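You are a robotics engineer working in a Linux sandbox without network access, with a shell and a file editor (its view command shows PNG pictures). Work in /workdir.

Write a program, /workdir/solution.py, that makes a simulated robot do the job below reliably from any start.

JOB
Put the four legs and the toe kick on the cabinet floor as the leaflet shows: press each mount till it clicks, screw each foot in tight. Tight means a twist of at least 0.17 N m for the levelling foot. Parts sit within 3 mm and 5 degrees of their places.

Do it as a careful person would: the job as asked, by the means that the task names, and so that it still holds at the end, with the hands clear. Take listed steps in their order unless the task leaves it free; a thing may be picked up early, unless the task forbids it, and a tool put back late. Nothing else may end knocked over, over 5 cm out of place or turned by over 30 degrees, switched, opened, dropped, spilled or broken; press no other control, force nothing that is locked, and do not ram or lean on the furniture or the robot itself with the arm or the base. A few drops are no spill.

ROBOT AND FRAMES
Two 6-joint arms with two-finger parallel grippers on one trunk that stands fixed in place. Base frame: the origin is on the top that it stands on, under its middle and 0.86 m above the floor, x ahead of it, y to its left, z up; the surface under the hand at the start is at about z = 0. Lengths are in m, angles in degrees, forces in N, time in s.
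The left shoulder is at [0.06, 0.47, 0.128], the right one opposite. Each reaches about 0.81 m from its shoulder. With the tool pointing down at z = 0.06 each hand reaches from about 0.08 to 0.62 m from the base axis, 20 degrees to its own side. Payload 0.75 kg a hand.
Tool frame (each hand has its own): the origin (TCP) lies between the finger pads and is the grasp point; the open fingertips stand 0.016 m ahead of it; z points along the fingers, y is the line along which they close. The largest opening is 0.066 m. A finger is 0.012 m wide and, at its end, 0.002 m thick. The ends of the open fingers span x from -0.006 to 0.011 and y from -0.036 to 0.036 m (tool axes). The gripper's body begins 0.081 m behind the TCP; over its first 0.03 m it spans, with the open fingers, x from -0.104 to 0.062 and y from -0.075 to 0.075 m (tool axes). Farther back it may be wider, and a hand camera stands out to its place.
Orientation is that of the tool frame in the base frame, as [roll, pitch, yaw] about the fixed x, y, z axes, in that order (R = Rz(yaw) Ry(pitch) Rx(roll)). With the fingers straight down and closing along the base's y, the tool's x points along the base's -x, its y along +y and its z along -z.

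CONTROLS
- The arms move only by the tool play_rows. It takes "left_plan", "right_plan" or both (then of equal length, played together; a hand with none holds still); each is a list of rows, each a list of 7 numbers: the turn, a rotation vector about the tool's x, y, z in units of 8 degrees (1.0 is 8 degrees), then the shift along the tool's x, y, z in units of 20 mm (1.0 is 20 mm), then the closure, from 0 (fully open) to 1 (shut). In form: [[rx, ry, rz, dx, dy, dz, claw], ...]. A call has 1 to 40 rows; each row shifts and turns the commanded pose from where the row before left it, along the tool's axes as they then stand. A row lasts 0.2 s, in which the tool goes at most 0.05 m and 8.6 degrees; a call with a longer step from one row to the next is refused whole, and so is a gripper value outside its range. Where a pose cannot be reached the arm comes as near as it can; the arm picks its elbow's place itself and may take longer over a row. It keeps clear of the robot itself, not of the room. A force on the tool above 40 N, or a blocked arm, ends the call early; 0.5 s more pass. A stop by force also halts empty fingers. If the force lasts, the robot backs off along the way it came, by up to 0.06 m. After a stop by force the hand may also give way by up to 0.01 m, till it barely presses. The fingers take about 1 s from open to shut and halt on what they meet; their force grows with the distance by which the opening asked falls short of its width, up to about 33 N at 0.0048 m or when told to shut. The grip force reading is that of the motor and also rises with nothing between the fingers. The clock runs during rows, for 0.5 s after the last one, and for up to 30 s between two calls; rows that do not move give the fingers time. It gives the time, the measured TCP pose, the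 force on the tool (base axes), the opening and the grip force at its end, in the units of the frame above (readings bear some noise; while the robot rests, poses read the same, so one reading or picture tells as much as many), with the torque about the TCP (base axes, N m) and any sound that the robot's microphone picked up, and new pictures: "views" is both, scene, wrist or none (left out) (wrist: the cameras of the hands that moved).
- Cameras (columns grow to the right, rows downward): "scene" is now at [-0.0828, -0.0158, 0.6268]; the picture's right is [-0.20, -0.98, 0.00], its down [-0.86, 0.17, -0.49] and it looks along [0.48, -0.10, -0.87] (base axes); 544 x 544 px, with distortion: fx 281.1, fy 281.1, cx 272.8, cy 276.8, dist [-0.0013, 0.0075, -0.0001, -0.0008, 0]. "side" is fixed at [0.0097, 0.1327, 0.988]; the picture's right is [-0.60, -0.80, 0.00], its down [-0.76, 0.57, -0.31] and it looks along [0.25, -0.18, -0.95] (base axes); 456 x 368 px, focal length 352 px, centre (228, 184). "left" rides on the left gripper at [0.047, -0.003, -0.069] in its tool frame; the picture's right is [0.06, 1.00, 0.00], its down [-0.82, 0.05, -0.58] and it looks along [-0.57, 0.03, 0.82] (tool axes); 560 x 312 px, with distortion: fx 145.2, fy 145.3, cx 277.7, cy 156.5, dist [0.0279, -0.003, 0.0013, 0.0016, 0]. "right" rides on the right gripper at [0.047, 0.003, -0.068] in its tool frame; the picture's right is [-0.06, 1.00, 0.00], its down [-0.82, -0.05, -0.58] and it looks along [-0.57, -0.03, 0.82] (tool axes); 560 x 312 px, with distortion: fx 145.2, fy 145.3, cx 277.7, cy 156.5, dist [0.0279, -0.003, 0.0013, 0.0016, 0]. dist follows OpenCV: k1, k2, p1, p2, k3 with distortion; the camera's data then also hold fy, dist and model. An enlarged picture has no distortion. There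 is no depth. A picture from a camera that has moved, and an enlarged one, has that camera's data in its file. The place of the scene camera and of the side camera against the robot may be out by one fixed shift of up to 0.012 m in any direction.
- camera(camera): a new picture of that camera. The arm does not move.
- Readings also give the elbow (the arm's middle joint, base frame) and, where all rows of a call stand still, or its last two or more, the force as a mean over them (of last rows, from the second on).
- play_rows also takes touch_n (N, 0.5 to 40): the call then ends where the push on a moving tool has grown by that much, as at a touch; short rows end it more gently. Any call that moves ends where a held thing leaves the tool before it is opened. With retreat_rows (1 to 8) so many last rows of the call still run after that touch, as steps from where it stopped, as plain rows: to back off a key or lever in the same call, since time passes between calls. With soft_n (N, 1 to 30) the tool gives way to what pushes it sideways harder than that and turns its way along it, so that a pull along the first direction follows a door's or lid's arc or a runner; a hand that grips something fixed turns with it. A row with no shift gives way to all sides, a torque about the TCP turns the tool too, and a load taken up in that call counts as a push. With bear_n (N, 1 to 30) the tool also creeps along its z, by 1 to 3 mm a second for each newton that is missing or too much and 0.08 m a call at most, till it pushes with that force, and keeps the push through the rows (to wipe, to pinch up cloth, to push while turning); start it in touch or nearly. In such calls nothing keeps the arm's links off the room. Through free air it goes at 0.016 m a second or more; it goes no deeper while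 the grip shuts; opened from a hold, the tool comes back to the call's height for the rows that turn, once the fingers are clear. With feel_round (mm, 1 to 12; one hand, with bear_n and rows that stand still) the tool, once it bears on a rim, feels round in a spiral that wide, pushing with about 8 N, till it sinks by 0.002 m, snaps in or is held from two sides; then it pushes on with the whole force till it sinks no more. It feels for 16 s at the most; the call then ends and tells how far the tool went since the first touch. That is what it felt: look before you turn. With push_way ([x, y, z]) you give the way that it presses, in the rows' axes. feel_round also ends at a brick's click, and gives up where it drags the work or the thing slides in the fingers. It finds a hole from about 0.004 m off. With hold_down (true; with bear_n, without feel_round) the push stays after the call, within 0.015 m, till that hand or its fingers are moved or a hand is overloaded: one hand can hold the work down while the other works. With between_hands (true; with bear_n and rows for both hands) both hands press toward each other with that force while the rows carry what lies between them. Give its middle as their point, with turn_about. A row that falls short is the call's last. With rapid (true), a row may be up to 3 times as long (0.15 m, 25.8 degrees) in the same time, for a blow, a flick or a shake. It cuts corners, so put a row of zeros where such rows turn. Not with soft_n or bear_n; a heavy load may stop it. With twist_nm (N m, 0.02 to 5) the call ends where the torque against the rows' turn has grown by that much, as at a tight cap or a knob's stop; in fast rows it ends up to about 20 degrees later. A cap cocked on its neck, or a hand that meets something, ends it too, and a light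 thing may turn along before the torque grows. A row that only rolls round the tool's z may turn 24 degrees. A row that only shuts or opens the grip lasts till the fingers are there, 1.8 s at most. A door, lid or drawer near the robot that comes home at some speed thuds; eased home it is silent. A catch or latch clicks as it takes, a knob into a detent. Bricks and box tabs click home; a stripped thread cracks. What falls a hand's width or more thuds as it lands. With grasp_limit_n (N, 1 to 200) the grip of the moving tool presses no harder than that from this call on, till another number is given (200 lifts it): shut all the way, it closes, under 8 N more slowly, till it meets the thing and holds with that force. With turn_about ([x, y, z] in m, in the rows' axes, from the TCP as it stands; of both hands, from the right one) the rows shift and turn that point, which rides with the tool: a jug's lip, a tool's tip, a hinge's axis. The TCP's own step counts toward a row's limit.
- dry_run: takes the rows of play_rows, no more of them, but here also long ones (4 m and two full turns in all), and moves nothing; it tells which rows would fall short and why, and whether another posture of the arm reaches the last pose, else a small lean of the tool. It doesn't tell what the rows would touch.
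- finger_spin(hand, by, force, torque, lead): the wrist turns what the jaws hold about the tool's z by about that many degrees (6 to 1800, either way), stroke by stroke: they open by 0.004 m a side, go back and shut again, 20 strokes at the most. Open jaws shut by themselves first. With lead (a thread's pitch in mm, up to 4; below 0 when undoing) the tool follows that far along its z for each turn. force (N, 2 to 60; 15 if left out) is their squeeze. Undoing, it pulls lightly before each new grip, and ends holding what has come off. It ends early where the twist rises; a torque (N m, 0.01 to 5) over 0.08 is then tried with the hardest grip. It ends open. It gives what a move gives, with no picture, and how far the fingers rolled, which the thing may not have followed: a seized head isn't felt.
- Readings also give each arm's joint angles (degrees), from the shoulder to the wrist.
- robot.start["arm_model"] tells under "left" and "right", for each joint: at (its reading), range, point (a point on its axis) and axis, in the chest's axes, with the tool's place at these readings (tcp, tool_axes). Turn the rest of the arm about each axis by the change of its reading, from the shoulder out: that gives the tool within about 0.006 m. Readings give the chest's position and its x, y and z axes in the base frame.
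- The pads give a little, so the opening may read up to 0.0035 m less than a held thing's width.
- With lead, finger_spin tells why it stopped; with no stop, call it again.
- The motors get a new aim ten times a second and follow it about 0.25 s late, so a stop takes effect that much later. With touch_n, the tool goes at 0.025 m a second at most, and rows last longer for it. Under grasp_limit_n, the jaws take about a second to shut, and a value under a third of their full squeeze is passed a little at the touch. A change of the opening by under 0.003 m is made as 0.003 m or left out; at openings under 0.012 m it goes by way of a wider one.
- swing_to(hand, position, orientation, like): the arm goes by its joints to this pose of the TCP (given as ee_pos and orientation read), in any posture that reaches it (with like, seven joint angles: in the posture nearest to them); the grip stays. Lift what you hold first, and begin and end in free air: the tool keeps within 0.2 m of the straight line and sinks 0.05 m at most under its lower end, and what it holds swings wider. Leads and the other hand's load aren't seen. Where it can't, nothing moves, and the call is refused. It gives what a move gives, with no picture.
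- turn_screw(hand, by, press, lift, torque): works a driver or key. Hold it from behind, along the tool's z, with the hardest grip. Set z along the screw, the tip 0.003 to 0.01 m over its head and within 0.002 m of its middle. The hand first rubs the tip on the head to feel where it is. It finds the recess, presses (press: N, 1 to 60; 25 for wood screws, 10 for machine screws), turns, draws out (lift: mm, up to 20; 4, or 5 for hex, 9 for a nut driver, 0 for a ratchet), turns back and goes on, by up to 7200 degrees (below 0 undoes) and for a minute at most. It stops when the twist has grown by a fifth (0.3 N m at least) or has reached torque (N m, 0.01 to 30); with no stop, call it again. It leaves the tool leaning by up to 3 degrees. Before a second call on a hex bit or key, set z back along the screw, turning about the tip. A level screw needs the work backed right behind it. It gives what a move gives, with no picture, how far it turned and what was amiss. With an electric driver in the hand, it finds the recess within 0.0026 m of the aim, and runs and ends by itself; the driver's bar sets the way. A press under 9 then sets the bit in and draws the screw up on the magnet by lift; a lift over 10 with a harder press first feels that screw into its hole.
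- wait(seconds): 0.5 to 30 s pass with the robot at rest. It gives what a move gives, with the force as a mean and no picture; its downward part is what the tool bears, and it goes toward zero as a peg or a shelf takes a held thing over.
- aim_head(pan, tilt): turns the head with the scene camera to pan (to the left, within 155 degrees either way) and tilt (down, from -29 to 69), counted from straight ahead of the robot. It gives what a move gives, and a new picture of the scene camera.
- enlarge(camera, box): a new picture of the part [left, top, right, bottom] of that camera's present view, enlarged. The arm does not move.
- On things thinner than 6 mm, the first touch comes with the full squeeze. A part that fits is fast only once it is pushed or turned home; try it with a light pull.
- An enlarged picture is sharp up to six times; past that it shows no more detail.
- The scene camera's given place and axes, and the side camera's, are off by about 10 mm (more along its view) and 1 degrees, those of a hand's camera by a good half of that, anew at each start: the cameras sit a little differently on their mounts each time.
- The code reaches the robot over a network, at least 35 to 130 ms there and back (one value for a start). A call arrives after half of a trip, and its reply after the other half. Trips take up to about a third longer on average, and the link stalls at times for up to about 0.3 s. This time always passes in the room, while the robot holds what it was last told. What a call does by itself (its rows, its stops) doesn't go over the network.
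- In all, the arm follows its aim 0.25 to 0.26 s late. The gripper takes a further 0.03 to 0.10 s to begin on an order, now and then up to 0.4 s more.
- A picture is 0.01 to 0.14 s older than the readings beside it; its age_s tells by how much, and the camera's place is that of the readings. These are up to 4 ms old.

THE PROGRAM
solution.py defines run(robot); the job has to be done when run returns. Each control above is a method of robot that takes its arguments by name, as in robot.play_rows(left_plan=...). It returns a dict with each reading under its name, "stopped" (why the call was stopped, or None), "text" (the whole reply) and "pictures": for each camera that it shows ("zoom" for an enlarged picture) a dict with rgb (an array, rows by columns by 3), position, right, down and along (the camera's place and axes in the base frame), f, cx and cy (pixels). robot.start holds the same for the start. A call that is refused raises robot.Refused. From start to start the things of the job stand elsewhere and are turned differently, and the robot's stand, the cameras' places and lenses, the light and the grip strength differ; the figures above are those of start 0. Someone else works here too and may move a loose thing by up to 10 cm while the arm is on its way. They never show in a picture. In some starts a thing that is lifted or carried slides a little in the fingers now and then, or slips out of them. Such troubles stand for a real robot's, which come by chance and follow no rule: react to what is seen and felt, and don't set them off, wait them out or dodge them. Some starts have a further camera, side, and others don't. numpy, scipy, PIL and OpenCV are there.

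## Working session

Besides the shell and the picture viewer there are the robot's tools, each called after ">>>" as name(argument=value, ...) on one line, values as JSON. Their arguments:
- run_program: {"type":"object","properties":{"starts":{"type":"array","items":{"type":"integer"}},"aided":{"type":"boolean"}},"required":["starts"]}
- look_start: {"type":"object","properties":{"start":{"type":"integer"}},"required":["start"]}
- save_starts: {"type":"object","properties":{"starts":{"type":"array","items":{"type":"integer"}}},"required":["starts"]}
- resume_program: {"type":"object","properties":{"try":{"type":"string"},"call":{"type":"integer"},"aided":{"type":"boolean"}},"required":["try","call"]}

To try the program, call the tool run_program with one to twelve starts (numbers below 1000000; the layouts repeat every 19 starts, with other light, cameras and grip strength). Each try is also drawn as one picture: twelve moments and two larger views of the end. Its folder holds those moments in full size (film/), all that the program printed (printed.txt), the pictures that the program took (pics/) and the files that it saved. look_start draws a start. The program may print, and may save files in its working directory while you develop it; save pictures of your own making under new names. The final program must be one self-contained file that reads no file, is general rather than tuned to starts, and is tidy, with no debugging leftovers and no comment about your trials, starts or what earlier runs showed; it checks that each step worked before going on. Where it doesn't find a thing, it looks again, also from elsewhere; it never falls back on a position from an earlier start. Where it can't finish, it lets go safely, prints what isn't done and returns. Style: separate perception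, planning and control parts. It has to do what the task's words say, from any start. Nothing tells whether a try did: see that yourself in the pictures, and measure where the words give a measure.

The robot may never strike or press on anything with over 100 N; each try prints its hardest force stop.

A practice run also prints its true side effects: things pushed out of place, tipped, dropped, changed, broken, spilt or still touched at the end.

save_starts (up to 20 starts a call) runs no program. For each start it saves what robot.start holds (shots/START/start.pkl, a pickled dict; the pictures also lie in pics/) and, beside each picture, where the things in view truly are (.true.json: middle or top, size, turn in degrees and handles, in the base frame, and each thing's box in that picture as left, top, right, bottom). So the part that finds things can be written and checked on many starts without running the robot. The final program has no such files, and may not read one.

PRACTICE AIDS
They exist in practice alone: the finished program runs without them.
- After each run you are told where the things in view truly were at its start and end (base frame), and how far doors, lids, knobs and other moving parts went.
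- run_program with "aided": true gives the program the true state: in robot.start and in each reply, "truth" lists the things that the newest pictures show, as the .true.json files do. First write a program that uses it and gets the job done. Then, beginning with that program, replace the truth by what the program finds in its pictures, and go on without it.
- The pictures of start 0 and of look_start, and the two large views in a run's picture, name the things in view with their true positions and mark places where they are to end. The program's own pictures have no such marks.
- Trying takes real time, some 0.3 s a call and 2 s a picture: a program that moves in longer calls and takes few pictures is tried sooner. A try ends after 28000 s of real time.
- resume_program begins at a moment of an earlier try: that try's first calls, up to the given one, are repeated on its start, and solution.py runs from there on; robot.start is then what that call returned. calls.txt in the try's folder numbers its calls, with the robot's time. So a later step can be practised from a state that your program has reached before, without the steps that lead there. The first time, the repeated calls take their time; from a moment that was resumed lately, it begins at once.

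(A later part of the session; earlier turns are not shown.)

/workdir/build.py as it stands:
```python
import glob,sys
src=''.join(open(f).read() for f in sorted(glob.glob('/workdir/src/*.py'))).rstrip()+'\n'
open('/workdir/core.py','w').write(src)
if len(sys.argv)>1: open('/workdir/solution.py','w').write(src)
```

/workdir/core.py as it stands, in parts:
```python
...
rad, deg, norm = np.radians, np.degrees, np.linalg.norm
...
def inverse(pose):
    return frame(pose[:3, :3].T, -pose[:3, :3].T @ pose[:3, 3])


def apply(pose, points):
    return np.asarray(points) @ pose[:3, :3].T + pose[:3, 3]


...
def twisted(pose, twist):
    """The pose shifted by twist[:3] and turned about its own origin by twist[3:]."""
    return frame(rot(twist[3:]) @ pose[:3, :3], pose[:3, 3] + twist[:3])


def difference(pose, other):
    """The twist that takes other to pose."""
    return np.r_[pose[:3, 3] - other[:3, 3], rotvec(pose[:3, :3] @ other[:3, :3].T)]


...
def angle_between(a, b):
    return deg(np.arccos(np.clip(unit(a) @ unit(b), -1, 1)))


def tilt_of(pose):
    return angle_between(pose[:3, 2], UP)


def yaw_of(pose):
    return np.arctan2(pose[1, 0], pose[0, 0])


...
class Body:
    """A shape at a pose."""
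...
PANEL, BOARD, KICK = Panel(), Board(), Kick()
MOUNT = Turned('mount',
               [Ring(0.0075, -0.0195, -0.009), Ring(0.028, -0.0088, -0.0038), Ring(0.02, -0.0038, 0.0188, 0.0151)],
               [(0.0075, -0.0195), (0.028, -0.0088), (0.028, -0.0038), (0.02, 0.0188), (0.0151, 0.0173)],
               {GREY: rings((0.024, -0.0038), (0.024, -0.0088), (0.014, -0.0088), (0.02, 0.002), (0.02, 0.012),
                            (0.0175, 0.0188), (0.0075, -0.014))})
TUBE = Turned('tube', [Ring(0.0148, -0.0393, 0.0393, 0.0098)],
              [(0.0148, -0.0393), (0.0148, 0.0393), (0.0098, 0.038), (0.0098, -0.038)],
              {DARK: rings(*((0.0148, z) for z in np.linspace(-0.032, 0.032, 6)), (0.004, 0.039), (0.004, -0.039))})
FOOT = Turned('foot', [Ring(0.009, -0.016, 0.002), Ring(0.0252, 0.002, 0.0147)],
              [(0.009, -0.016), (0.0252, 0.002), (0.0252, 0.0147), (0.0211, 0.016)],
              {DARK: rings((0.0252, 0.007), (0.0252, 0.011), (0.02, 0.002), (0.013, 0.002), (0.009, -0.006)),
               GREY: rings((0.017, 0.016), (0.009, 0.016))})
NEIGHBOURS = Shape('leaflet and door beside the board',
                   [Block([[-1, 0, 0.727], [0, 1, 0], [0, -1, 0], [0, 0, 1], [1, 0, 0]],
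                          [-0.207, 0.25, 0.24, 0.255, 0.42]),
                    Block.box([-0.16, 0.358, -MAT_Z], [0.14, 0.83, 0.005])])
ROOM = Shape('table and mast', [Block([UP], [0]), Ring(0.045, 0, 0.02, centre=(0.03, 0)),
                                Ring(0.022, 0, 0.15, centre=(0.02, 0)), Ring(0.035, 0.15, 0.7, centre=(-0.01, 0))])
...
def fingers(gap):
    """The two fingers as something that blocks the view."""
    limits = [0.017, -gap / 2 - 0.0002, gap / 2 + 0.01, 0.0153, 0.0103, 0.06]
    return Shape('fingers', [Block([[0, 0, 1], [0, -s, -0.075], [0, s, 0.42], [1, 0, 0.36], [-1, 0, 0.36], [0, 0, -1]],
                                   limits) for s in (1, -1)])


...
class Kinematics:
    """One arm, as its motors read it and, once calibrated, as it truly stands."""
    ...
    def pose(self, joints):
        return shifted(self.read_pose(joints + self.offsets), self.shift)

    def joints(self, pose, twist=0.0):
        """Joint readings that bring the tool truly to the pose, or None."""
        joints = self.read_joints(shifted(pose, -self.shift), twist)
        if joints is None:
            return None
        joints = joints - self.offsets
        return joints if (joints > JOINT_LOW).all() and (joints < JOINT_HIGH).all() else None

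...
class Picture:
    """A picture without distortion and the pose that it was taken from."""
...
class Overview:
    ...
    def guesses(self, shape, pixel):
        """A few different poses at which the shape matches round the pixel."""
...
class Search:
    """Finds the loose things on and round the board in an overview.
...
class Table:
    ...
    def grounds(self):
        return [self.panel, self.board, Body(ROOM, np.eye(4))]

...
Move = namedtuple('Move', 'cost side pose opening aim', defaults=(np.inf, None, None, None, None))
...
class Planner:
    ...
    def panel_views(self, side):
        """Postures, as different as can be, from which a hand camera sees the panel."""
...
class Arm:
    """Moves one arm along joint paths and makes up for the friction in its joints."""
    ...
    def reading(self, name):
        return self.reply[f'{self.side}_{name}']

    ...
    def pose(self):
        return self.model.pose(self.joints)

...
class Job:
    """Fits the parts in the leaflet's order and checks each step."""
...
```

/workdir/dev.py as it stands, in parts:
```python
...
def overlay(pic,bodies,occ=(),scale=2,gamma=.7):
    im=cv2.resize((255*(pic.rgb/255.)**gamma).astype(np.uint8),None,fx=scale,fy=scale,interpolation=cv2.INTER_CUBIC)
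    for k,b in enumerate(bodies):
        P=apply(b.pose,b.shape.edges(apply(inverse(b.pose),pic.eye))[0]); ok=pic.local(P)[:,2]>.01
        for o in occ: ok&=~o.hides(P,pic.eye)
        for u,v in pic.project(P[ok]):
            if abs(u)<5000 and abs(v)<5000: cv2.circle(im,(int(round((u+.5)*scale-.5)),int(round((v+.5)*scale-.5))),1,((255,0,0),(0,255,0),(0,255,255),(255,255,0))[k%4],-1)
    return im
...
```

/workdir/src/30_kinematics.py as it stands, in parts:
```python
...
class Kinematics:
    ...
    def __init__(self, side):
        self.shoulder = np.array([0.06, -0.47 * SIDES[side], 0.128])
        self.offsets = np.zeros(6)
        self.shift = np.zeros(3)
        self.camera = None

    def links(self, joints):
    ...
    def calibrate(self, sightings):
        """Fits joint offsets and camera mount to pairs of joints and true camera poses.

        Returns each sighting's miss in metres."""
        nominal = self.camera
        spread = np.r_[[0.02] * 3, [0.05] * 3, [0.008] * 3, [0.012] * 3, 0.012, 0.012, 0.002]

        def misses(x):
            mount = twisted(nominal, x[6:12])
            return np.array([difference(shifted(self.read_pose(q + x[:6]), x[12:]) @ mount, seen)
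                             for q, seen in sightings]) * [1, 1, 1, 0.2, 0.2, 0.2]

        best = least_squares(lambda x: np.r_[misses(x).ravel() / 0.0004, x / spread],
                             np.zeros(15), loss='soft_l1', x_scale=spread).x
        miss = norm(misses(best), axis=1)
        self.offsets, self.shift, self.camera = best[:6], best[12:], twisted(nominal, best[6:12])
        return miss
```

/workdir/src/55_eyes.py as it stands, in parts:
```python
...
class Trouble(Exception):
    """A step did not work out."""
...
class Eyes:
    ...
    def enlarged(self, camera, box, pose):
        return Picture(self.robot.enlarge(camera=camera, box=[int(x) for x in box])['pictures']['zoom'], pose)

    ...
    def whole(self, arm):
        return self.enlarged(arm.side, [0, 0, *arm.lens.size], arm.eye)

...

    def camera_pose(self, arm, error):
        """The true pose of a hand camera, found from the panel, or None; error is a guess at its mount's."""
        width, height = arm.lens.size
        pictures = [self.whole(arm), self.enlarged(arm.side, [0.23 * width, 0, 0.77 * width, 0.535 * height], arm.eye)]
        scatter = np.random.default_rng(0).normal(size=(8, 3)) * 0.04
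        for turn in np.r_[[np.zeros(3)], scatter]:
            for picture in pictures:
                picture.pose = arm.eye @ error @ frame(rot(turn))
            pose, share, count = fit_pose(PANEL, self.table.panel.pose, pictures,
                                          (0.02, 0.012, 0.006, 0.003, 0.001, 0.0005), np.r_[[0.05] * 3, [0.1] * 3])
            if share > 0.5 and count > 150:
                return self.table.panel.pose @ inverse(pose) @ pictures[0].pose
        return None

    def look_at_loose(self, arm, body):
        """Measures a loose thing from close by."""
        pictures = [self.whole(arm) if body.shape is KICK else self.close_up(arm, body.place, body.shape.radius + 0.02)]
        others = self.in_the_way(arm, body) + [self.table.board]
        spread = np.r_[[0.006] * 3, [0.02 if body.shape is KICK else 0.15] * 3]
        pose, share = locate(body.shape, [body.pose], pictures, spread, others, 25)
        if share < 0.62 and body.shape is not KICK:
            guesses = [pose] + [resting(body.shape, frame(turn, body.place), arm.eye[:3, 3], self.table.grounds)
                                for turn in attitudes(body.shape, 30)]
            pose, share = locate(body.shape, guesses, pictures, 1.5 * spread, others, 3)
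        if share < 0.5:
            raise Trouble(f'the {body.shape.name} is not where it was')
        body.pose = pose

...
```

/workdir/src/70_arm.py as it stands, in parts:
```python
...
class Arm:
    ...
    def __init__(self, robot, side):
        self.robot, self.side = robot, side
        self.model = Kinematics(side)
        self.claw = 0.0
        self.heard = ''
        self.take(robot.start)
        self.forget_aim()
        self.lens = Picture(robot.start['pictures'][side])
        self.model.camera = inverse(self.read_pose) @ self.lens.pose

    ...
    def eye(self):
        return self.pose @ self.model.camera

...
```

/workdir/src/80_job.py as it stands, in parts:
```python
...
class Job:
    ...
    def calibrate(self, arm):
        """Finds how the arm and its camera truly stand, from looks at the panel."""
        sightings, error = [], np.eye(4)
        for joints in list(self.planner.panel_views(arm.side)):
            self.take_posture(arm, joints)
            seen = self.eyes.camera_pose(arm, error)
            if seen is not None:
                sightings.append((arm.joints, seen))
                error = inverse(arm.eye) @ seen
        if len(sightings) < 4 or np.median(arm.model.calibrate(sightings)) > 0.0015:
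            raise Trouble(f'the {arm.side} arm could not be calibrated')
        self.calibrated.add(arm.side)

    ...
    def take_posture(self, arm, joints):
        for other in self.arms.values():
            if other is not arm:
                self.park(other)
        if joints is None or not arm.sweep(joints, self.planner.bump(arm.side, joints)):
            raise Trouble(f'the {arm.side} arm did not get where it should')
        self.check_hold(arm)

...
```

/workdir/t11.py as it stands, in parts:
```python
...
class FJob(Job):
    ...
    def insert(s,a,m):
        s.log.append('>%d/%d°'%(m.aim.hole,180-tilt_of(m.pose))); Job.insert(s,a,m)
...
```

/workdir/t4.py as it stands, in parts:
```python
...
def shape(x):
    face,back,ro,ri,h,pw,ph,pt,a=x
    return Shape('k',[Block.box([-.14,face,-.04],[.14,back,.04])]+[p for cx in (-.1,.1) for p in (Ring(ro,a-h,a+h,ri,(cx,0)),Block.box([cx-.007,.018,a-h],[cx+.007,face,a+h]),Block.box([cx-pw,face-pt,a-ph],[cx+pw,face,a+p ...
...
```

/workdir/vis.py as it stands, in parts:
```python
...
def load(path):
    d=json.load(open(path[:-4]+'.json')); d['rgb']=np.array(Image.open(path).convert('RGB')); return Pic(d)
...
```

```bash
cd /workdir && df -h . | tail -1; du -sh runs; ls runs | tail -5; ls runs/026*; head -12 runs/026*/calls.txt; tail -3 runs/026*/calls.txt; ls runs/026*/pics | head; cat solution.py | head -30; python - <<'EOF'
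import pickle
s=pickle.load(open('shots/0/start.pkl','rb')); print(s.keys())
import json,glob
print(open(glob.glob('shots/0/pics/*scene.true.json')[0]).read()[:900])
EOF
```

```text
/dev/vda        252G  3.2G   79G   4% /
1.6G	runs
022_start11
023_start11
024_start11
025_start11
026_start11
calls.txt
film
film.png
log.txt
pics
printed.txt
solution.py
1 2.8 s play_rows
2 6.6 s play_rows
3 7.8 s aim_head
4 11.9 s play_rows
5 12.0 s enlarge
6 12.1 s enlarge
7 16.0 s play_rows
8 16.1 s enlarge
9 16.2 s enlarge
10 18.7 s play_rows
11 18.8 s enlarge
12 18.9 s enlarge
143 172.5 s play_rows
144 173.5 s play_rows
145 174.5 s play_rows
137_zoom.json
137_zoom.png
154_right.json
154_right.png
156_right.json
156_right.png
158_right.json
158_right.png
160_right.json
160_right.png
import sys; sys.path.insert(0,'/workdir')
from dev import *
def run(robot):
    A,D=load_state(robot,'m2'); a=A['right']; sys.stdout=open('log.txt','w',buffering=1); show(a)
    G=down([.211,-.04,.0595],50); a.grip(0); goto(a,shifted(G,[0,0,.04])); a.line(G); a.settle(G); a.grip(1); show(a)
    for i in range(4):
        a.line(shifted(G,[-.02*(i+1),-.005*(i+1),0]),.004); show(a); print(truth(robot.camera(camera='right'),'panel'))
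    a.grip(0); a.line(shifted(a.pose,[0,0,.08]))
    for c in (.25,.5,.75,1,.75,.5,.25): a.grip(c); print(c,a.gap)
dict_keys(['stopped', 'text', 'time', 'left_ee_pos', 'left_orientation', 'left_ft_force', 'left_wrist_torque', 'left_finger_gap', 'left_grasp_force', 'left_joint angles', 'left_elbow', 'right_ee_pos', 'right_orientation', 'right_ft_force', 'right_wrist_torque', 'right_finger_gap', 'right_grasp_force', 'right_joint angles', 'right_elbow', 'chest position', 'chest axes', 'head pan, tilt', 'pictures', 'arm_model'])
{"time_s": 0.0, "things": [{"name": "cabinet floor panel", "centre": [0.291, -0.09, 0.023], "size": [0.28, 0.24, 0.018], "yaw": -90.0, "tilt": 0, "foot_top_z": [0.014, 0.032], "box": [213, 214, 342, 316]}, {"name": "leg tube", "centre": [0.36, 0.101, 0.054], "size": [0.03, 0.03, 0.08], "yaw": 120.0, "tilt": 0, "foot_top_z": [0.014, 0.094], "box": [182, 229, 202, 258]}, {"name": "leg tube", "centre": [0.28, -0.284, 0.054], "size": [0.03, 0.03, 0.08], "yaw": -117.0, "tilt": 0, "foot_top_z": [0.014, 0.094], "box": [342, 229, 362, 258]}, {"name": "leg tube", "centre": [0.258, 0.117, 0.054], "size": [0.03, 0.03, 0.08], "yaw": -136.0, "tilt": 0, "foot_top_z": [0.014, 0.094], "box": [176, 266, 198, 294]}, {"name": "leg tube", "centre": [0.341, -0.283, 0.054], "size": [0.03, 0.03, 0.08], "yaw": -33.0, "tilt": 0, "foot_top_z": [0.014, 0.094], "box": [334, 210, 352, 240]}, {"name": "toe kick", "ce
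```

```bash
cd /workdir && cat > devrun.py <<'EOF'
"""dev wrapper: logging, overlays, checkpoints. solution.py = 'from devrun import run'"""
import sys,os,time,pickle,glob,shutil,traceback,io,re
import core
from core import *
from dev import overlay
np.set_printoptions(suppress=True,precision=1,linewidth=250)
SHAPES={'PANEL':PANEL,'BOARD':BOARD,'KICK':KICK,'MOUNT':MOUNT,'TUBE':TUBE,'FOOT':FOOT,'NEIGHBOURS':NEIGHBOURS,'ROOM':ROOM}
class S: n=0; t=0; truth=None; f=None; depth=0; robot=None; job=None; stop=None
def log(*a):
    if S.f: print('%4d %6.1f'%(S.n,S.t),'  '*S.depth+' '.join(str(x) for x in a),file=S.f,flush=True)
class Proxy:
    def __init__(s,r): s.r=r; s.Refused=r.Refused; s.start=r.start
    def __getattr__(s,name):
        def call(**k):
            try: reply=getattr(s.r,name)(**k)
            except s.r.Refused as e: log('REFUSED',name,e); raise
            S.n+=1; S.t=reply.get('time',S.t)
            if reply.get('truth'): S.truth=reply['truth']
            return reply
        return call
class P(pickle.Pickler):
    def persistent_id(s,o):
        for k,v in SHAPES.items():
            if o is v: return k
        if isinstance(o,Proxy): return 'robot'
        if S.robot is not None and o is S.robot.Refused: return 'refused'
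    def reducer_override(s,o):
        if isinstance(o,Picture): return (mkpic,(cv2.imencode('.png',o.rgb)[1],o.focal,o.centre,o.pose))
        return NotImplemented
def mkpic(png,f,c,pose): return Picture(dict(rgb=cv2.imdecode(png,1),f=f,cx=c[0]+.5,cy=c[1]+.5),pose)
class U(pickle.Unpickler):
    def persistent_load(s,k): return S.robot if k=='robot' else (S.robot and S.robot.Refused) if k=='refused' else SHAPES[k]
def dump(o,f): 
    with open(f,'wb') as h: P(h).dump(o)
def load(f): return U(open(f,'rb')).load()
def mm(v): return np.round(np.asarray(v)*1000,1)
def desc(x):
    if isinstance(x,Arm): return x.side
    if isinstance(x,Seat): return '%s%d'%(x.shape.name,x.hole)
    if isinstance(x,Shape): return x.name
    if isinstance(x,Body): return '%s@%s/%d°'%(x.shape.name,mm(x.place).round(),tilt_of(x.pose))
    if isinstance(x,Move): return 'Move(%.1f %s %s %s %s)'%(x.cost,x.side,desc(x.pose),x.opening and round(x.opening*1000),desc(x.aim))
    if isinstance(x,np.ndarray) and x.shape==(4,4): return '%s/%d°/%d'%(mm(x[:3,3]),180-tilt_of(x),deg(yaw_of(x)))
    if isinstance(x,(list,tuple)): return '['+' '.join(desc(y) for y in x)+']'
    if isinstance(x,float): return '%.4g'%x
    if isinstance(x,np.ndarray): return str(np.round(x,3).tolist())
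    return '' if callable(x) else str(x)
def wrap(cls,name,after=None):
    f=getattr(cls,name)
    def g(s,*a,**k):
        log(name,*[desc(x) for x in a],k or ''); S.depth+=1; t=time.process_time()
        try: r=f(s,*a,**k)
        except Trouble as e: log('!! TROUBLE',e); raise
        finally: S.depth-=1
        if after: after(s,r,time.process_time()-t,*a)
        return r
    setattr(cls,name,g)
def truth_of(shape,pose):
    if not S.truth: return ''
    c=apply(pose,[0,.0145,0] if shape is KICK else [0,0,-.009] if shape is PANEL else [0,0,0])
    L=[t for t in S.truth if shape.name in t['name']]
    if not L: return ''
    t=min(L,key=lambda t:norm(c-t['centre'])); return 'TRUE %s tilt %s yaw %s err %s'%(mm(t['centre']),t['tilt'],t['yaw'],mm(c-t['centre']))
_locate=core.locate
def locate(shape,guesses,pictures,spread,occluders,tries,*a):
    t=time.process_time(); pose,share=_locate(shape,guesses,pictures,spread,occluders,tries,*a); d=difference(pose,guesses[0])
    log('  LOC',shape.name,'share %.2f'%share,'at',mm(pose[:3,3]),'tilt %.1f'%tilt_of(pose),'d',mm(d[:3]),'%.1f°'%angle_between(pose[:3,2],guesses[0][:3,2]),'cpu %.1f'%(time.process_time()-t),truth_of(shape,pose))
    tag='ov/%04d_%s'%(S.n,shape.name.split()[-1])
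    ims=[overlay(p,[Body(shape,pose)],occluders,2) for p in pictures]; h=max(i.shape[0] for i in ims)
    cv2.imwrite(tag+'.jpg',np.hstack([np.pad(i,((0,h-i.shape[0]),(0,0),(0,0))) for i in ims])[...,::-1])
    dump(dict(shape=shape,guesses=guesses,pictures=pictures,spread=spread,occluders=[b for b in occluders],tries=tries,more=a,pose=pose,share=share,truth=S.truth),tag+'.pkl')
    return pose,share
def install():
    core.locate=locate
    for n in 'take_stock calibrate pick deliver set_down insert check_seat press_home screw_in shift_panel back_off leave let_go close_in withdraw'.split():
        if hasattr(Job,n): wrap(Job,n)
    for n in 'pick put hover lookout from_above stroke'.split():
        f=getattr(Planner,n)
        def g(s,*a,f=f,n=n):
            t=time.process_time(); r=f(s,*a); log('  plan',n,desc(r),'cpu %.1f'%(time.process_time()-t)); return r
        setattr(Planner,n,g)
    for n in 'press relax push grip approach'.split(): wrap(Arm,n)
    play=Arm.play
    def p(s,rows,**o):
        r=play(s,rows,**o); T=s.pose
        log('  .',s.side[0],len(rows),mm(T[:3,3]),'%.1f°'%(180-tilt_of(T)),'q6 %.0f'%deg(s.joints[5]),'F',np.array(s.reading('ft_force')),'tz',s.reading('wrist_torque')[2],'gap %.1f'%(s.gap*1000),r['stopped'] or '',r.get('heard','') or '',*[k for k in r if 'out of reach' in k]); return r
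    Arm.play=p
    cal=Kinematics.calibrate
    def c(s,sg):
        m=cal(s,sg); log('CAL miss',mm(m),'off',deg(s.offsets),'shift',mm(s.shift),'cam',mm(s.camera[:3,3])); return m
    Kinematics.calibrate=c
    srun=Search.run
    def sr(s,exp):
        t=time.process_time(); f=srun(s,exp); log('SEARCH cpu %.1f'%(time.process_time()-t),'panel',desc(s.table.panel.pose),truth_of(PANEL,s.table.panel.pose))
        for b in f: log('   ',desc(b),'q %.2f'%getattr(b,'quality',-1),truth_of(b.shape,b.pose))
        cv2.imwrite('ov/%04d_survey.jpg'%S.n,overlay(s.picture,f+s.known+s.table.grounds[:2],scale=1,gamma=.8)[...,::-1]); dump(dict(picture=s.picture,table=s.table,expected=exp,truth=S.truth),'ov/%04d_survey.pkl'%S.n); return f
    Search.run=sr
    nx=Job.next_step
    def n(s,shape):
        log('== STEP',shape.name,'home',len(s.table.home),'placed',len(s.table.placed))
        R={h:a.reply for h,a in s.arms.items()}
        for a in s.arms.values(): a.reply={k:v for k,v in a.reply.items() if k not in('pictures',)}
        dump(dict(job=s,n=S.n,t=S.t,shape=shape),'ck/%04d.pkl'%S.n)
        if S.stop and S.stop(s,shape): raise KeyboardInterrupt
        return nx(s,shape)
    Job.next_step=n
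def run(robot,stop=None):
    os.makedirs('ov',exist_ok=True); os.makedirs('ck',exist_ok=True); shutil.copy('/workdir/core.py','core_used.py')
    S.f=open('log.txt','w'); S.robot=Proxy(robot); S.stop=stop; install(); S.t=robot.start['time']
    try:
        if S.t<.01: job=Job(S.robot)
        else:
            k=os.getcwd().split('_')[-1]; job=None
            for f in sorted(glob.glob('/workdir/runs/*_%s/log.txt'%k),reverse=True):
                for l in open(f):
                    if '== STEP' in l and abs(float(l.split()[1])-S.t)<.151 and job is None:
                        D=load(os.path.dirname(f)+'/ck/%04d.pkl'%int(l.split()[0]))
                        if all(norm(np.array(a.reading('ee_pos'))-robot.start[h+'_ee_pos'])<.002 for h,a in D['job'].arms.items()): job=D['job']; S.n=D['n']; log('resumed from',f)
            ts=job.take_stock
            def once(shape): del job.take_stock
            job.take_stock=once
        S.job=job; job.run()
    except KeyboardInterrupt: print('dev stop')
    except Exception: log(traceback.format_exc()); print(traceback.format_exc()[-600:])
    log('END cpu %.0f'%time.process_time())
EOF
cat > solution.py <<'EOF'
import sys; sys.path.insert(0,'/workdir')
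import devrun
def run(robot): devrun.run(robot,lambda j,s: len(j.table.home)>=2 or devrun.S.t>330)
EOF
python build.py && python -c "import devrun"
```

```text
(no output)
```

>>> run_program(starts=[11,0], aided=true)

```text
start 11: the program ran to its end; ended at 159 s after 122 calls; force stops 0; side effects: none; picture: runs/027_start11/film.png
truly, at the start (base frame, m): cabinet floor panel middle [0.291, 0.06, 0.023], turned -90.0 degrees; leg tube middle [0.297, 0.234, 0.054], turned -9.0 degrees; leg tube middle [0.364, -0.138, 0.054], turned -1.0 degrees; leg tube middle [0.342, 0.32, 0.054], turned -77.0 degrees; leg tube middle [0.402, -0.204, 0.054], turned -52.0 degrees; toe kick middle [0.462, 0.06, 0.054], turned -90.0 degrees; leg mount middle [0.171, 0.257, 0.034], turned -13.0 degrees; levelling foot middle [0.419, 0.257, 0.032], turned -90.0 degrees; leg mount middle [0.203, -0.137, 0.035], turned -90.0 degrees; levelling foot middle [0.419, -0.137, 0.032], turned -90.0 degrees; leg mount middle [0.257, 0.318, 0.035], turned -90.0 degrees; levelling foot middle [0.473, 0.318, 0.032], turned -90.0 degrees; leg mount middle [0.191, -0.257, 0.024], turned -153.0 degrees; levelling foot middle [0.473, -0.198, 0.032], turned -90.0 degrees; plinth legs kit board middle [0.335, 0.06, 0.018], turned -90.0 degrees; plinth legs leaflet middle [0.621, 0.054, 0.133], turned -90.0 degrees
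truly, at the end (base frame, m): cabinet floor panel middle [0.291, 0.06, 0.023], turned -90.0 degrees; leg tube middle [0.297, 0.234, 0.054], turned -9.0 degrees; leg tube middle [0.364, -0.138, 0.054], turned -1.0 degrees; leg tube middle [0.342, 0.32, 0.054], turned -77.0 degrees; leg tube middle [0.402, -0.204, 0.054], turned -52.0 degrees; toe kick middle [0.462, 0.06, 0.054], turned -90.0 degrees; leg mount middle [0.211, 0.16, 0.041], turned -10.0 degrees; levelling foot middle [0.419, 0.257, 0.032], turned -90.0 degrees; leg mount middle [0.211, -0.04, 0.041], turned -91.0 degrees; levelling foot middle [0.419, -0.137, 0.032], turned -90.0 degrees; leg mount middle [0.257, 0.318, 0.035], turned -90.0 degrees; levelling foot middle [0.473, 0.318, 0.032], turned -90.0 degrees; leg mount middle [0.191, -0.258, 0.024], turned -153.0 degrees; levelling foot middle [0.473, -0.198, 0.032], turned -90.0 degrees; plinth legs kit board middle [0.335, 0.06, 0.018], turned -90.0 degrees; plinth legs leaflet middle [0.621, 0.054, 0.133], turned -90.0 degrees
dev stop

start 0: the program ran to its end; ended at 158 s after 129 calls; force stops 0; side effects: none; picture: runs/027_start0/film.png
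truly, at the start (base frame, m): cabinet floor panel middle [0.291, -0.09, 0.023], turned -90.0 degrees; leg tube middle [0.36, 0.101, 0.054], turned 120.0 degrees; leg tube middle [0.28, -0.284, 0.054], turned -117.0 degrees; leg tube middle [0.258, 0.117, 0.054], turned -136.0 degrees; leg tube middle [0.341, -0.283, 0.054], turned -33.0 degrees; toe kick middle [0.463, -0.09, 0.054], turned -90.0 degrees; leg mount middle [0.15, 0.121, 0.027], turned -136.0 degrees; levelling foot middle [0.419, 0.107, 0.032], turned -90.0 degrees; leg mount middle [0.203, -0.287, 0.035], turned -90.0 degrees; levelling foot middle [0.419, -0.287, 0.032], turned -90.0 degrees; leg mount middle [0.277, 0.193, 0.036], turned -88.0 degrees; levelling foot middle [0.409, 0.187, 0.03], turned 35.0 degrees; leg mount middle [0.205, -0.364, 0.034], turned 117.0 degrees; levelling foot middle [0.473, -0.348, 0.032], turned -90.0 degrees; plinth legs kit board middle [0.335, -0.09, 0.018], turned -90.0 degrees; plinth legs leaflet middle [0.623, -0.094, 0.133], turned -92.0 degrees
truly, at the end (base frame, m): cabinet floor panel middle [0.291, -0.09, 0.023], turned -90.0 degrees; leg tube middle [0.36, 0.101, 0.054], turned 120.0 degrees; leg tube middle [0.28, -0.284, 0.054], turned -117.0 degrees; leg tube middle [0.258, 0.117, 0.054], turned -136.0 degrees; leg tube middle [0.341, -0.283, 0.054], turned -33.0 degrees; toe kick middle [0.463, -0.09, 0.054], turned -90.0 degrees; leg mount middle [0.15, 0.121, 0.027], turned -136.0 degrees; levelling foot middle [0.419, 0.107, 0.032], turned -90.0 degrees; leg mount middle [0.211, -0.19, 0.041], turned -87.0 degrees; levelling foot middle [0.419, -0.287, 0.032], turned -90.0 degrees; leg mount middle [0.277, 0.193, 0.036], turned -88.0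 degrees; levelling foot middle [0.409, 0.187, 0.03], turned 35.0 degrees; leg mount middle [0.336, -0.19, 0.041], turned 113.0 degrees; levelling foot middle [0.473, -0.348, 0.032], turned -90.0 degrees; plinth legs kit board middle [0.335, -0.09, 0.018], turned -90.0 degrees; bored cabinet door middle [0.325, 0.5, 0.01], turned -90.0 degrees
dev stop
```

```bash
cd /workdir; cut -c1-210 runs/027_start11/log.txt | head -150
```

```text
   0    0.0 take_stock mount 
   1    3.2     . l 13 [238.3 419.9 279.2] 0.7° q6 1 F [ 3.4 -2.   3.9] tz 0.09 gap 66.0  
   2    7.4     . r 18 [ 237.1 -421.6  279.5] 0.8° q6 -1 F [3.6 2.8 4.4] tz -0.02 gap 66.0  
  11    8.6   SEARCH cpu 6.4 panel [287.   81.9  32. ]/179°/-89 TRUE [291.  60.  23.] tilt 0 yaw -90.0 err [-4.  21.9  0. ]
  11    8.6       toe kick@[443.  84.  53.]/1° q 1.00 TRUE [462.  60.  54.] tilt 0 yaw -90.0 err [-4.1 23.8 -0.2]
  11    8.6       mount@[251. 340.  34.]/0° q 0.91 TRUE [257. 318.  35.] tilt 0 yaw -90.0 err [-6.1 22.  -1.5]
  11    8.6       mount@[ 202. -116.   34.]/0° q 0.88 TRUE [ 203. -137.   35.] tilt 0 yaw -90.0 err [-0.8 21.  -1.5]
  11    8.6       mount@[165. 278.  34.]/2° q 0.84 TRUE [171. 257.  34.] tilt 3 yaw -13.0 err [-6.2 20.5 -0.2]
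  11    8.6       tube@[335. 342.  53.]/0° q 0.74 TRUE [342. 320.  54.] tilt 0 yaw -77.0 err [-6.8 22.4 -0.6]
  11    8.6       tube@[ 402. -181.   54.]/0° q 0.70 TRUE [ 402. -204.   54.] tilt 0 yaw -52.0 err [-0.1 23.  -0.5]
  11    8.6       tube@[291. 256.  54.]/1° q 0.70 TRUE [297. 234.  54.] tilt 0 yaw -9.0 err [-5.8 22.4 -0.5]
  11    8.6       foot@[468. 343.  30.]/0° q 0.69 TRUE [473. 318.  32.] tilt 0 yaw -90.0 err [-4.9 25.1 -2. ]
  11    8.6       tube@[ 362. -115.   53.]/0° q 0.69 TRUE [ 364. -138.   54.] tilt 0 yaw -1.0 err [-1.7 23.4 -0.6]
  11    8.6       mount@[ 190. -236.   26.]/43° q 0.63 TRUE [ 191. -257.   24.] tilt 40 yaw -153.0 err [-0.7 20.8  1.6]
  11    8.6       foot@[414. 278.  31.]/4° q 0.59 TRUE [419. 257.  32.] tilt 0 yaw -90.0 err [-4.9 21.4 -1.3]
  11    8.6       foot@[ 419. -114.   30.]/1° q 0.55 TRUE [ 419. -137.   32.] tilt 0 yaw -90.0 err [ 0.4 23.2 -1.9]
  11    8.6       foot@[ 476. -176.   31.]/5° q 0.49 TRUE [ 473. -198.   32.] tilt 0 yaw -90.0 err [ 2.5 22.  -1.2]
  11    8.6   calibrate left 
  12   23.1       . l 18 [293.3  86.8 204.1] 1.1° q6 0 F [-5.1  9.1 -4. ] tz -0.06 gap 66.0  
  15   27.4       . l 17 [289.2  87.  169.2] 0.6° q6 -79 F [ 5.6 -8.8  2.3] tz -0.08 gap 66.0  
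  18   30.3       . l 10 [301.7 159.3 170.4] 28.4° q6 -36 F [ 4.9 -5.3  1.4] tz 0.0 gap 66.0  
  21   34.0       . l 14 [236.4 179.6 160.9] 32.2° q6 0 F [ 3.4 -5.7  1.3] tz 0.08 gap 66.0  
  24   37.7       . l 14 [218.8 100.5 169.1] 28.1° q6 37 F [-1.2  7.9 -2.1] tz 0.07 gap 66.0  
  27   40.8       . l 11 [283.1  74.8 168.2] 0.7° q6 85 F [-5.2  8.8 -3.2] tz 0.05 gap 66.0  
  30   44.7       . l 15 [301.4  63.  190.2] 18.1° q6 21 F [-9.  14.5 -5.7] tz -0.1 gap 66.0  
  32   44.7     CAL miss [0.4 0.9 0.8 5.6 1.5 0.5 1. ] off [ 0.8 -0.5  0.2 -0.4 -1.2  1. ] shift [-12.7  18.3  -0.4] cam [ 49.2  -4.7 -75. ]
  32   44.7   calibrate right 
  33   49.5       . l 19 [224.3 439.8 275.4] 2.7° q6 1 F [ 4.5 -1.5  4.5] tz -0.06 gap 66.0  
  34   54.5       . r 22 [261.3   2.2 202.2] 1.3° q6 -0 F [ -5.2 -15.   -5.6] tz 0.05 gap 66.0  
  37   58.9       . r 17 [266.3  25.5 170.4] 0.4° q6 79 F [-1.3 -5.4 -1.1] tz 0.04 gap 66.0  
  40   61.7       . r 9 [199.3  37.5 167.4] 28.1° q6 95 F [ 0.8 12.6  1.5] tz -0.02 gap 66.0  
  43   66.6       . r 20 [244.9 -23.  161.4] 32.1° q6 -1 F [ 3.1  8.9 -0.1] tz -0.05 gap 66.0  
  46   71.5       . r 20 [322.4  -4.6 170.5] 28.3° q6 -95 F [-7.  -7.4 -3.3] tz -0.07 gap 66.0  
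  49   74.4       . r 9 [265.1  30.1 170.1] 0.6° q6 -85 F [ -4.7 -16.3  -5.9] tz 0.07 gap 66.0  
  52   78.5       . r 15 [238.1 -39.4 187.1] 18.2° q6 -20 F [ 6.5 15.7  4.5] tz 0.08 gap 66.0  
  54   78.5     CAL miss [0.5 0.3 0.3 0.3 0.5] off [ 0.9 -0.3  0.5 -0.9 -0.4  3. ] shift [ 2.1 21.  -0.4] cam [ 53.5   1.2 -80. ]
  54   78.5 == STEP mount home 0 placed 0
  54   78.5 pick [mount@[251. 340.  34.]/0° mount@[ 202. -116.   34.]/0° mount@[165. 278.  34.]/2° mount@[ 190. -236.   26.]/43°] [mount0 mount1 mount2 mount3] 
  54   78.5     plan pick Move(1.1 right [ 202.2 -116.1   51.5]/0°/-88 62 [mount@[ 202. -116.   34.]/0° mount@[ 0.  0. 18.]/179°]) cpu 1.5
  54   78.5     plan hover [ 202.5 -116.3  131.5]/0°/-88 cpu 0.0
  55   83.8     . r 14 [ 202.  -116.9  135.6] 0.7° q6 -27 F [2.7 7.7 1.7] tz -0.04 gap 62.0  
  56   83.8     LOC mount share 0.92 at [ 201.1 -115.9   34.3] tilt 0.2 d [-1.   0.1  0.8] 0.4° cpu 0.0 TRUE [ 203. -137.   35.] tilt 0 yaw -90.0 err [-1.9 21.1 -0.7]
  56   83.8     plan pick Move(0.6 right [ 201.1 -115.8   52.3]/0°/-88 62 [mount@[ 201. -116.   34.]/0° mount@[ 0.  0. 18.]/179°]) cpu 0.3
  56   83.8   close_in right [ 201.1 -115.8   52.3]/0°/-88 
  57   85.9       . r 5 [ 202.6 -117.5   85.7] 0.4° q6 -26 F [1.5 2.  3.1] tz 0.06 gap 62.0  
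  57   85.9     approach [ 201.1 -115.8   52.3]/0°/-88 [0.0, 0.0, 0.035] 3 0.001 
  58   87.1         . r 3 [ 199.5 -114.4   75.9] 0.4° q6 -27 F [0.3 1.7 3.5] tz -0.07 gap 62.0  
  59   88.4         . r 3 [ 201.3 -116.1   63.5] 0.6° q6 -26 F [-0.9 -0.1  1.7] tz 0.06 gap 62.0  
  60   89.6         . r 3 [ 201.2 -115.    52.4] 0.4° q6 -27 F [-1.1  0.6  2.7] tz -0.04 gap 62.0  
  60   89.6   grip 0 
  61   91.3       . r 1 [ 200.7 -115.6   51.5] 0.4° q6 -27 F [-0.8 -0.8  1. ] tz 0.03 gap 37.5  
  61   91.3   withdraw right [0.0, 0.0, 0.06] 
  62   93.3       . r 7 [ 201.2 -115.9  113.7] 0.3° q6 -27 F [-1.3 -1.3 -4.9] tz -0.06 gap 37.5  
  63   93.3     LOC mount share 0.94 at [ 201.5 -115.4   97.1] tilt 0.2 d [0.3 0.5 1.3] 0.2° cpu 0.0 TRUE [ 204. -137.   97.] tilt 0 yaw -90.0 err [-2.5 21.6  0.1]
  63   93.3 == STEP mount home 0 placed 0
  63   93.3 deliver right [mount0 mount1 mount2 mount3] 
  63   93.3     plan put Move(0.6 right [207.9 -19.5  57.7]/0°/-89 62 mount2) cpu 0.1
  63   93.3   insert right Move(0.6 right [207.9 -19.5  57.7]/0°/-89 62 mount2) 
  63   93.3       plan lookout [207.5  15.5  86.2]/0°/-89 cpu 0.1
  64   96.1       . r 9 [209.2  15.6  83.9] 0.2° q6 -21 F [ -4.  -10.5  -1.7] tz 0.03 gap 37.5  
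  65   96.1       LOC mount share 0.95 at [209.5  16.1  67.1] tilt 0.1 d [ 0.   0.  -0.1] 0.1° cpu 0.0 TRUE [213.  -6.  67.] tilt 0 yaw -91.0 err [-3.5 22.1  0.1]
  67   96.1       LOC panel share 0.93 at [287.   82.4  32. ] tilt 0.1 d [-0.   0.5  0. ] 0.1° cpu 0.0 TRUE [291.  60.  23.] tilt 0 yaw -90.0 err [-4.  22.4  0. ]
  68   98.0       . r 4 [205.9 -19.   81.2] 0.6° q6 -22 F [ 3.6 10.7 -1. ] tz -0.04 gap 37.5  
  68   98.0     approach [207.7 -18.9  71.5]/0°/-89 [0.0, 0.0, 0.011] 2 0.0005 
  69   99.0         . r 2 [207.5 -18.6  78.3] 0.1° q6 -22 F [0.9 1.8 3.6] tz 0.03 gap 37.5  
  70  100.0         . r 2 [207.9 -18.9  71.8] 0.2° q6 -22 F [-0.1  2.2  3.5] tz -0.03 gap 37.5  
  70  100.0     press [207.7 -18.9  58. ]/0°/-89 30  
  71  101.1         . r 2 [208.1 -18.3  69.1] 0.2° q6 -22 F [0.3 1.7 2.2] tz -0.03 gap 37.5  
  72  102.1         . r 2 [208.3 -18.7  66.5] 0.2° q6 -22 F [-0.2  2.1  4.3] tz -0.06 gap 37.5  
  73  103.1         . r 2 [208.1 -18.6  63.3] 0.3° q6 -22 F [-0.1  1.8  3. ] tz -0.06 gap 37.5  
  74  104.1         . r 2 [208.2 -18.8  60. ] 0.3° q6 -22 F [0.7 1.8 3.5] tz -0.1 gap 37.5  
  75  105.2         . r 2 [208.1 -18.3  58.7] 0.3° q6 -22 F [-0.2  0.7  5.8] tz -0.04 gap 37.5  
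  76  106.2         . r 2 [208.1 -18.3  58.4] 0.3° q6 -22 F [0.4 3.7 9.9] tz -0.05 gap 37.5  
  77  107.2         . r 2 [208.1 -18.3  58.3] 0.3° q6 -22 F [-1.1  0.5 11.7] tz -0.03 gap 37.5  
  78  108.2         . r 2 [208.  -18.5  58.1] 0.4° q6 -22 F [-0.2  1.3 15.6] tz -0.05 gap 37.5  
  79  109.3         . r 2 [208.  -18.5  57.9] 0.4° q6 -23 F [-1.1  0.4 18.1] tz 0.08 gap 37.5  
  80  110.3         . r 2 [207.8 -18.6  57.4] 0.4° q6 -22 F [-0.4  3.  23.6] tz 0.04 gap 37.5  snap
  80  110.3     relax 
  81  111.3         . r 2 [207.8 -18.7  57.6] 0.4° q6 -22 F [ 0.2  1.9 -2.1] tz -0.22 gap 37.5  
  82  111.3       LOC mount share 0.95 at [208.  -18.1  41. ] tilt 0.1 d [ 0.  -0.1  0.1] 0.4° cpu 0.0 TRUE [211. -40.  41.] tilt 0 yaw -91.0 err [-3.  21.9 -0. ]
  82  111.3     let_go right 0.062 
  82  111.3       relax 
  83  112.5           . r 2 [207.7 -18.6  57.7] 0.4° q6 -22 F [-0.2  0.6 -2.8] tz -0.18 gap 37.5  
  83  112.5       grip 0.062 
  84  113.7           . r 1 [207.6 -19.   57.7] 0.4° q6 -23 F [-1.1 -0.3 -1.3] tz -0.08 gap 61.5  
  84  113.7       withdraw right [0.0, -0.0, 0.055] 
  85  115.7           . r 7 [207.9 -19.4 112.8] 0.5° q6 -23 F [-0.5 -1.  -3.8] tz 0.06 gap 61.5  
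  85  115.7     check_seat right mount2 
  86  115.7         LOC panel share 0.93 at [286.8  82.   32.1] tilt 0.0 d [-0.2 -0.5  0.1] 0.0° cpu 0.0 TRUE [291.  60.  23.] tilt 0 yaw -90.0 err [-4.2 22.   0.1]
  87  115.7         LOC mount share 0.90 at [208.1 -18.4  40.7] tilt 0.3 d [ 0.   0.4 -0.2] 0.3° cpu 0.0 TRUE [211. -40.  41.] tilt 0 yaw -91.0 err [-2.9 21.6 -0.3]
  87  115.7 == STEP mount home 1 placed 1
  87  115.7 pick [mount@[251. 340.  34.]/0° mount@[165. 278.  34.]/2° mount@[ 190. -236.   26.]/43°] [mount0 mount1 mount3] 
  87  115.7     plan pick Move(1.1 left [163.9 277.5  51.8]/2°/-167 62 [mount@[165. 278.  34.]/2° mount@[ 0.  0. 18.]/179°]) cpu 1.2
  87  115.7     plan hover [159.8 277.4 131.7]/2°/-167 cpu 0.0
  88  122.1     . r 21 [ 241.2 -402.   277.3] 1.0° q6 -2 F [4.1 2.6 3.8] tz -0.06 gap 61.5  
  89  126.2     . l 17 [162.5 280.9 127.3] 3.3° q6 -78 F [ 1.5 -0.8  3.1] tz -0.01 gap 62.0  
  90  126.2     LOC mount share 0.96 at [164.9 278.2  33. ] tilt 2.9 d [ 0.1  0.7 -0.8] 0.2° cpu 0.0 TRUE [171. 257.  34.] tilt 3 yaw -13.0 err [-6.1 21.2 -1. ]
  90  126.2     plan pick Move(0.5 left [164.  278.1  51. ]/2°/-167 62 [mount@[165. 278.  33.]/2° mount@[ 0.  0. 18.]/179°]) cpu 0.2
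  90  126.2   close_in left [164.  278.1  51. ]/2°/-167 
  91  127.9       . l 4 [160.2 277.7  86.3] 2.6° q6 -79 F [ 0.6 -0.6  4.2] tz -0.16 gap 62.0  
  91  127.9     approach [164.  278.1  51. ]/2°/-167 [-0.002, -0.0, 0.035] 3 0.001 
  92  129.1         . l 3 [164.2 277.9  74.7] 3.1° q6 -78 F [-0.4 -1.5  2.5] tz 0.13 gap 62.0  
  93  130.3         . l 3 [164.4 279.1  62.6] 3.4° q6 -79 F [ 1.1 -0.8  3.4] tz -0.03 gap 62.0  
  94  131.6         . l 3 [162.5 276.7  51.2] 2.5° q6 -78 F [ 0.2 -1.1  3.7] tz 0.05 gap 62.0  
  95  132.6         . l 2 [163.3 277.8  51.6] 2.4° q6 -78 F [ 2.2 -5.8 -0.3] tz 0.0 gap 62.0  
  95  132.6   grip 0 
  96  133.8       . l 1 [163.8 278.2  51.6] 2.5° q6 -78 F [ 1.5 -2.2  0.5] tz -0.03 gap 38.0  
  96  133.8   withdraw left [0.0, 0.0, 0.06] 
  97  135.8       . l 7 [164.2 277.8 111.7] 2.5° q6 -78 F [ 0.2  0.4 -5.8] tz -0.05 gap 38.0  
  98  135.8     LOC mount share 0.91 at [166.1 278.2  93.3] tilt 2.9 d [ 1.1  0.4 -0.4] 0.4° cpu 0.0 TRUE [172. 257.  94.] tilt 3 yaw -13.0 err [-5.9 21.2 -0.7]
  98  135.8 == STEP mount home 1 placed 1
  98  135.8 deliver left [mount0 mount1 mount3] 
  98  135.8     plan put Move(0.4 left [204.6 180.6  59.6]/0°/-164 62 mount3) cpu 0.1
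  98  135.8   insert left Move(0.4 left [204.6 180.6  59.6]/0°/-164 62 mount3) 
  98  135.8       plan lookout [238.3 190.1  88.1]/0°/-164 cpu 0.1
  99  138.4       . l 8 [238.2 189.6  84. ] 0.7° q6 -74 F [-4.   5.9 -0.6] tz 0.05 gap 38.0  
 100  138.4       LOC mount share 0.91 at [239.1 190.2  65.5] tilt 0.6 d [ 0.1  0.1 -0.1] 0.2° cpu 0.0 TRUE [244. 168.  66.] tilt 0 yaw -10.0 err [-4.9 22.2 -0.5]
 102  138.4       LOC panel share 0.83 at [287.7  83.4  30.8] tilt 0.2 d [ 0.9  1.4 -1.2] 0.2° cpu 0.1 TRUE [291.  60.  23.] tilt 0 yaw -90.0 err [-3.2 23.4 -1.2]
 103  140.6       . l 5 [205.9 183.4  82.3] 0.5° q6 -79 F [ 0.7 -0.4  3.1] tz -0.1 gap 38.0  
 103  140.6     approach [205.1 181.7  71.8]/0°/-164 [0.0, 0.0, 0.011] 2 0.0005 
 104  141.6         . l 2 [204.2 182.   77.5] 0.4° q6 -79 F [ 0.7 -0.1  2. ] tz -0.02 gap 38.0  
 105  142.6         . l 2 [205.  180.9  72. ] 0.4° q6 -79 F [1.4 0.2 2.9] tz -0.06 gap 38.0  
 106  143.6         . l 2 [204.6 181.3  71.2] 0.4° q6 -79 F [ 1.6 -5.5 -0.3] tz 0.06 gap 38.0  
 107  144.6         . l 2 [204.6 181.5  71.2] 0.4° q6 -79 F [ 2.5 -6.3 -1.2] tz -0.05 gap 38.0  
 108  145.7         . l 2 [205.  181.9  71.3] 0.4° q6 -79 F [ 0.1 -4.4 -1.3] tz -0.06 gap 38.0  
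 108  145.7     press [205.1 181.7  58.3]/0°/-164 30  
 109  146.7         . l 2 [205.6 181.8  66.6] 0.4° q6 -79 F [-0.7 -0.8  3.7] tz -0.04 gap 38.0  
 110  147.7         . l 2 [206.  181.9  62.2] 0.4° q6 -79 F [ 0.5 -1.   3.3] tz -0.02 gap 38.0  
 111  148.7         . l 2 [205.8 181.6  59.6] 0.4° q6 -79 F [-0.5 -0.5  7.4] tz -0.07 gap 38.0  
 112  149.8         . l 2 [206.  181.2  59.4] 0.4° q6 -79 F [-0.7 -0.1 13.2] tz -0.05 gap 38.0  
 113  150.8         . l 2 [206.  181.2  59.2] 0.4° q6 -79 F [-0.1 -2.  16.4] tz 0.0 gap 38.0  
 114  151.8         . l 2 [206.  181.4  59.1] 0.4° q6 -79 F [ 0.5 -1.7 19.1] tz 0.07 gap 38.0  
 115  152.8         . l 2 [205.9 181.7  58.5] 0.5° q6 -79 F [ 1.1 -1.4 23.6] tz 0.09 gap 38.0  snap
 115  152.8     relax 
 116  153.8         . l 2 [205.7 181.5  58.6] 0.5° q6 -79 F [ 0.  -1.2 -3.8] tz 0.12 gap 38.0  
 117  153.8       LOC mount share 0.88 at [206.7 181.8  40.1] tilt 0.3 d [-0.1  0.   0.1] 0.6° cpu 0.0 TRUE [211. 160.  41.] tilt 0 yaw -10.0 err [-4.3 21.8 -0.9]
 117  153.8     let_go left 0.062 
 117  153.8       relax 
 118  155.1           . l 2 [205.8 181.6  58.6] 0.4° q6 -79 F [-0.5  1.8 -3.3] tz 0.05 gap 38.0  
 118  155.1       grip 0.062 
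 119  156.5           . l 1 [205.8 181.6  58.6] 0.4° q6 -79 F [ 1.4 -0.9 -0.9] tz 0.02 gap 62.0  
 119  156.5       withdraw left [0.0, 0.0, 0.055] 
 120  158.5           . l 7 [205.7 180.5 115.5] 0.6° q6 -79 F [-0.4 -0.1 -4. ] tz 0.05 gap 62.0  
 120  158.5     check_seat left mount3 
 121  158.5         LOC panel share 0.90 at [288.3  83.2  30.9] tilt 0.0 d [ 0.6 -0.2 -1.1] 0.0° cpu 0.0 TRUE [291.  60.  23.] tilt 0 yaw -90.0 err [-2.6 23.2 -1.1]
 122  158.5         LOC mount share 0.84 at [206.5 181.6  39.4] tilt 0.1 d [-0.8 -0.  -1. ] 0.3° cpu 0.1 TRUE [211. 160.  41.] tilt 0 yaw -10.0 err [-4.5 21.6 -1.6]
 122  158.5 == STEP mount home 2 placed 2
 122  158.5 END cpu 16
```

```bash
cd /workdir && python - <<'EOF'
import re
def sub(f,a,b):
    s=open(f).read(); assert s.count(a)==1,(f,a,s.count(a)); open(f,'w').write(s.replace(a,b))
s=open('src/55_eyes.py').read()
i=s.index('    def camera_pose(self, arm, error):'); j=s.index('    def look_at_loose')
s=s[:i]+'''    def panel_pictures(self, arm):
        width, height = arm.lens.size
        return [self.whole(arm), self.enlarged(arm.side, [0.23 * width, 0, 0.77 * width, 0.535 * height], arm.eye)]

    def calibrate(self, arm, looks):
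        """Fits an arm's model to pairs of joints and pictures of the panel; tells whether they agree."""
        model, panel = arm.model, self.table.panel.pose
        for spread, first in ((0.015, 0), (0.005, 2), (0.002, 3)):
            sightings = []
            for joints, pictures in looks:
                hand = model.pose(joints)
                for picture in pictures:
                    picture.pose = hand @ model.camera
                pose, share = locate(PANEL, [panel], pictures, np.repeat([spread, 3 * spread], 3),
                                     [Body(fingers(arm.gap), hand)] + self.table.loose, 20,
                                     (0.02, 0.012, 0.006, 0.003, 0.0015, 0.0007)[first:])
                if share > 0.5:
                    sightings.append((joints, panel @ inverse(pose) @ hand @ model.camera))
            misses = model.calibrate(sightings) if sightings else []
        return len(misses) > 4 and np.median(misses) < 0.0015

'''+s[j:]
open('src/55_eyes.py','w').write(s)
s=open('src/80_job.py').read()
i=s.index('        sightings, error = [], np.eye(4)'); j=s.index("            raise Trouble(f'the {arm.side} arm could not be calibrated')")
s=s[:i]+'''        looks = []
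        for joints in list(self.planner.panel_views(arm.side)):
            self.take_posture(arm, joints)
            looks.append((arm.joints, self.eyes.panel_pictures(arm)))
        if not self.eyes.calibrate(arm, looks):
'''+s[j:]
open('src/80_job.py','w').write(s)
sub('src/30_kinematics.py','        self.camera = None\n','        self.camera = self.given_camera = None\n')
sub('src/30_kinematics.py','        nominal = self.camera\n','')
sub('src/30_kinematics.py','mount = twisted(nominal, x[6:12])','mount = twisted(self.given_camera, x[6:12])')
sub('src/30_kinematics.py','twisted(nominal, best[6:12])','twisted(self.given_camera, best[6:12])')
sub('src/70_arm.py','self.model.camera = inverse','self.model.camera = self.model.given_camera = inverse')
open('ed.py','w').write('''def sub(f,a,b):
    import glob
    f=glob.glob('/workdir/src/%s*'%f)[0] if len(f)==2 else f
    s=open(f).read(); assert s.count(a)==1,(f,a,s.count(a)); open(f,'w').write(s.replace(a,b))
def between(f,a,b,new):
    import glob
    f=glob.glob('/workdir/src/%s*'%f)[0] if len(f)==2 else f
    s=open(f).read(); assert s.count(a)==1,(a,s.count(a)); i=s.index(a); j=s.index(b,i+1) if b else len(s); open(f,'w').write(s[:i]+new+s[j:])
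''')
EOF
cat > solution.py <<'EOF'
import sys; sys.path.insert(0,'/workdir')
import devrun
def run(robot): devrun.run(robot,lambda j,s: devrun.S.t>1300)
EOF
python build.py && python -c "import devrun"
```

```text
(no output)
```

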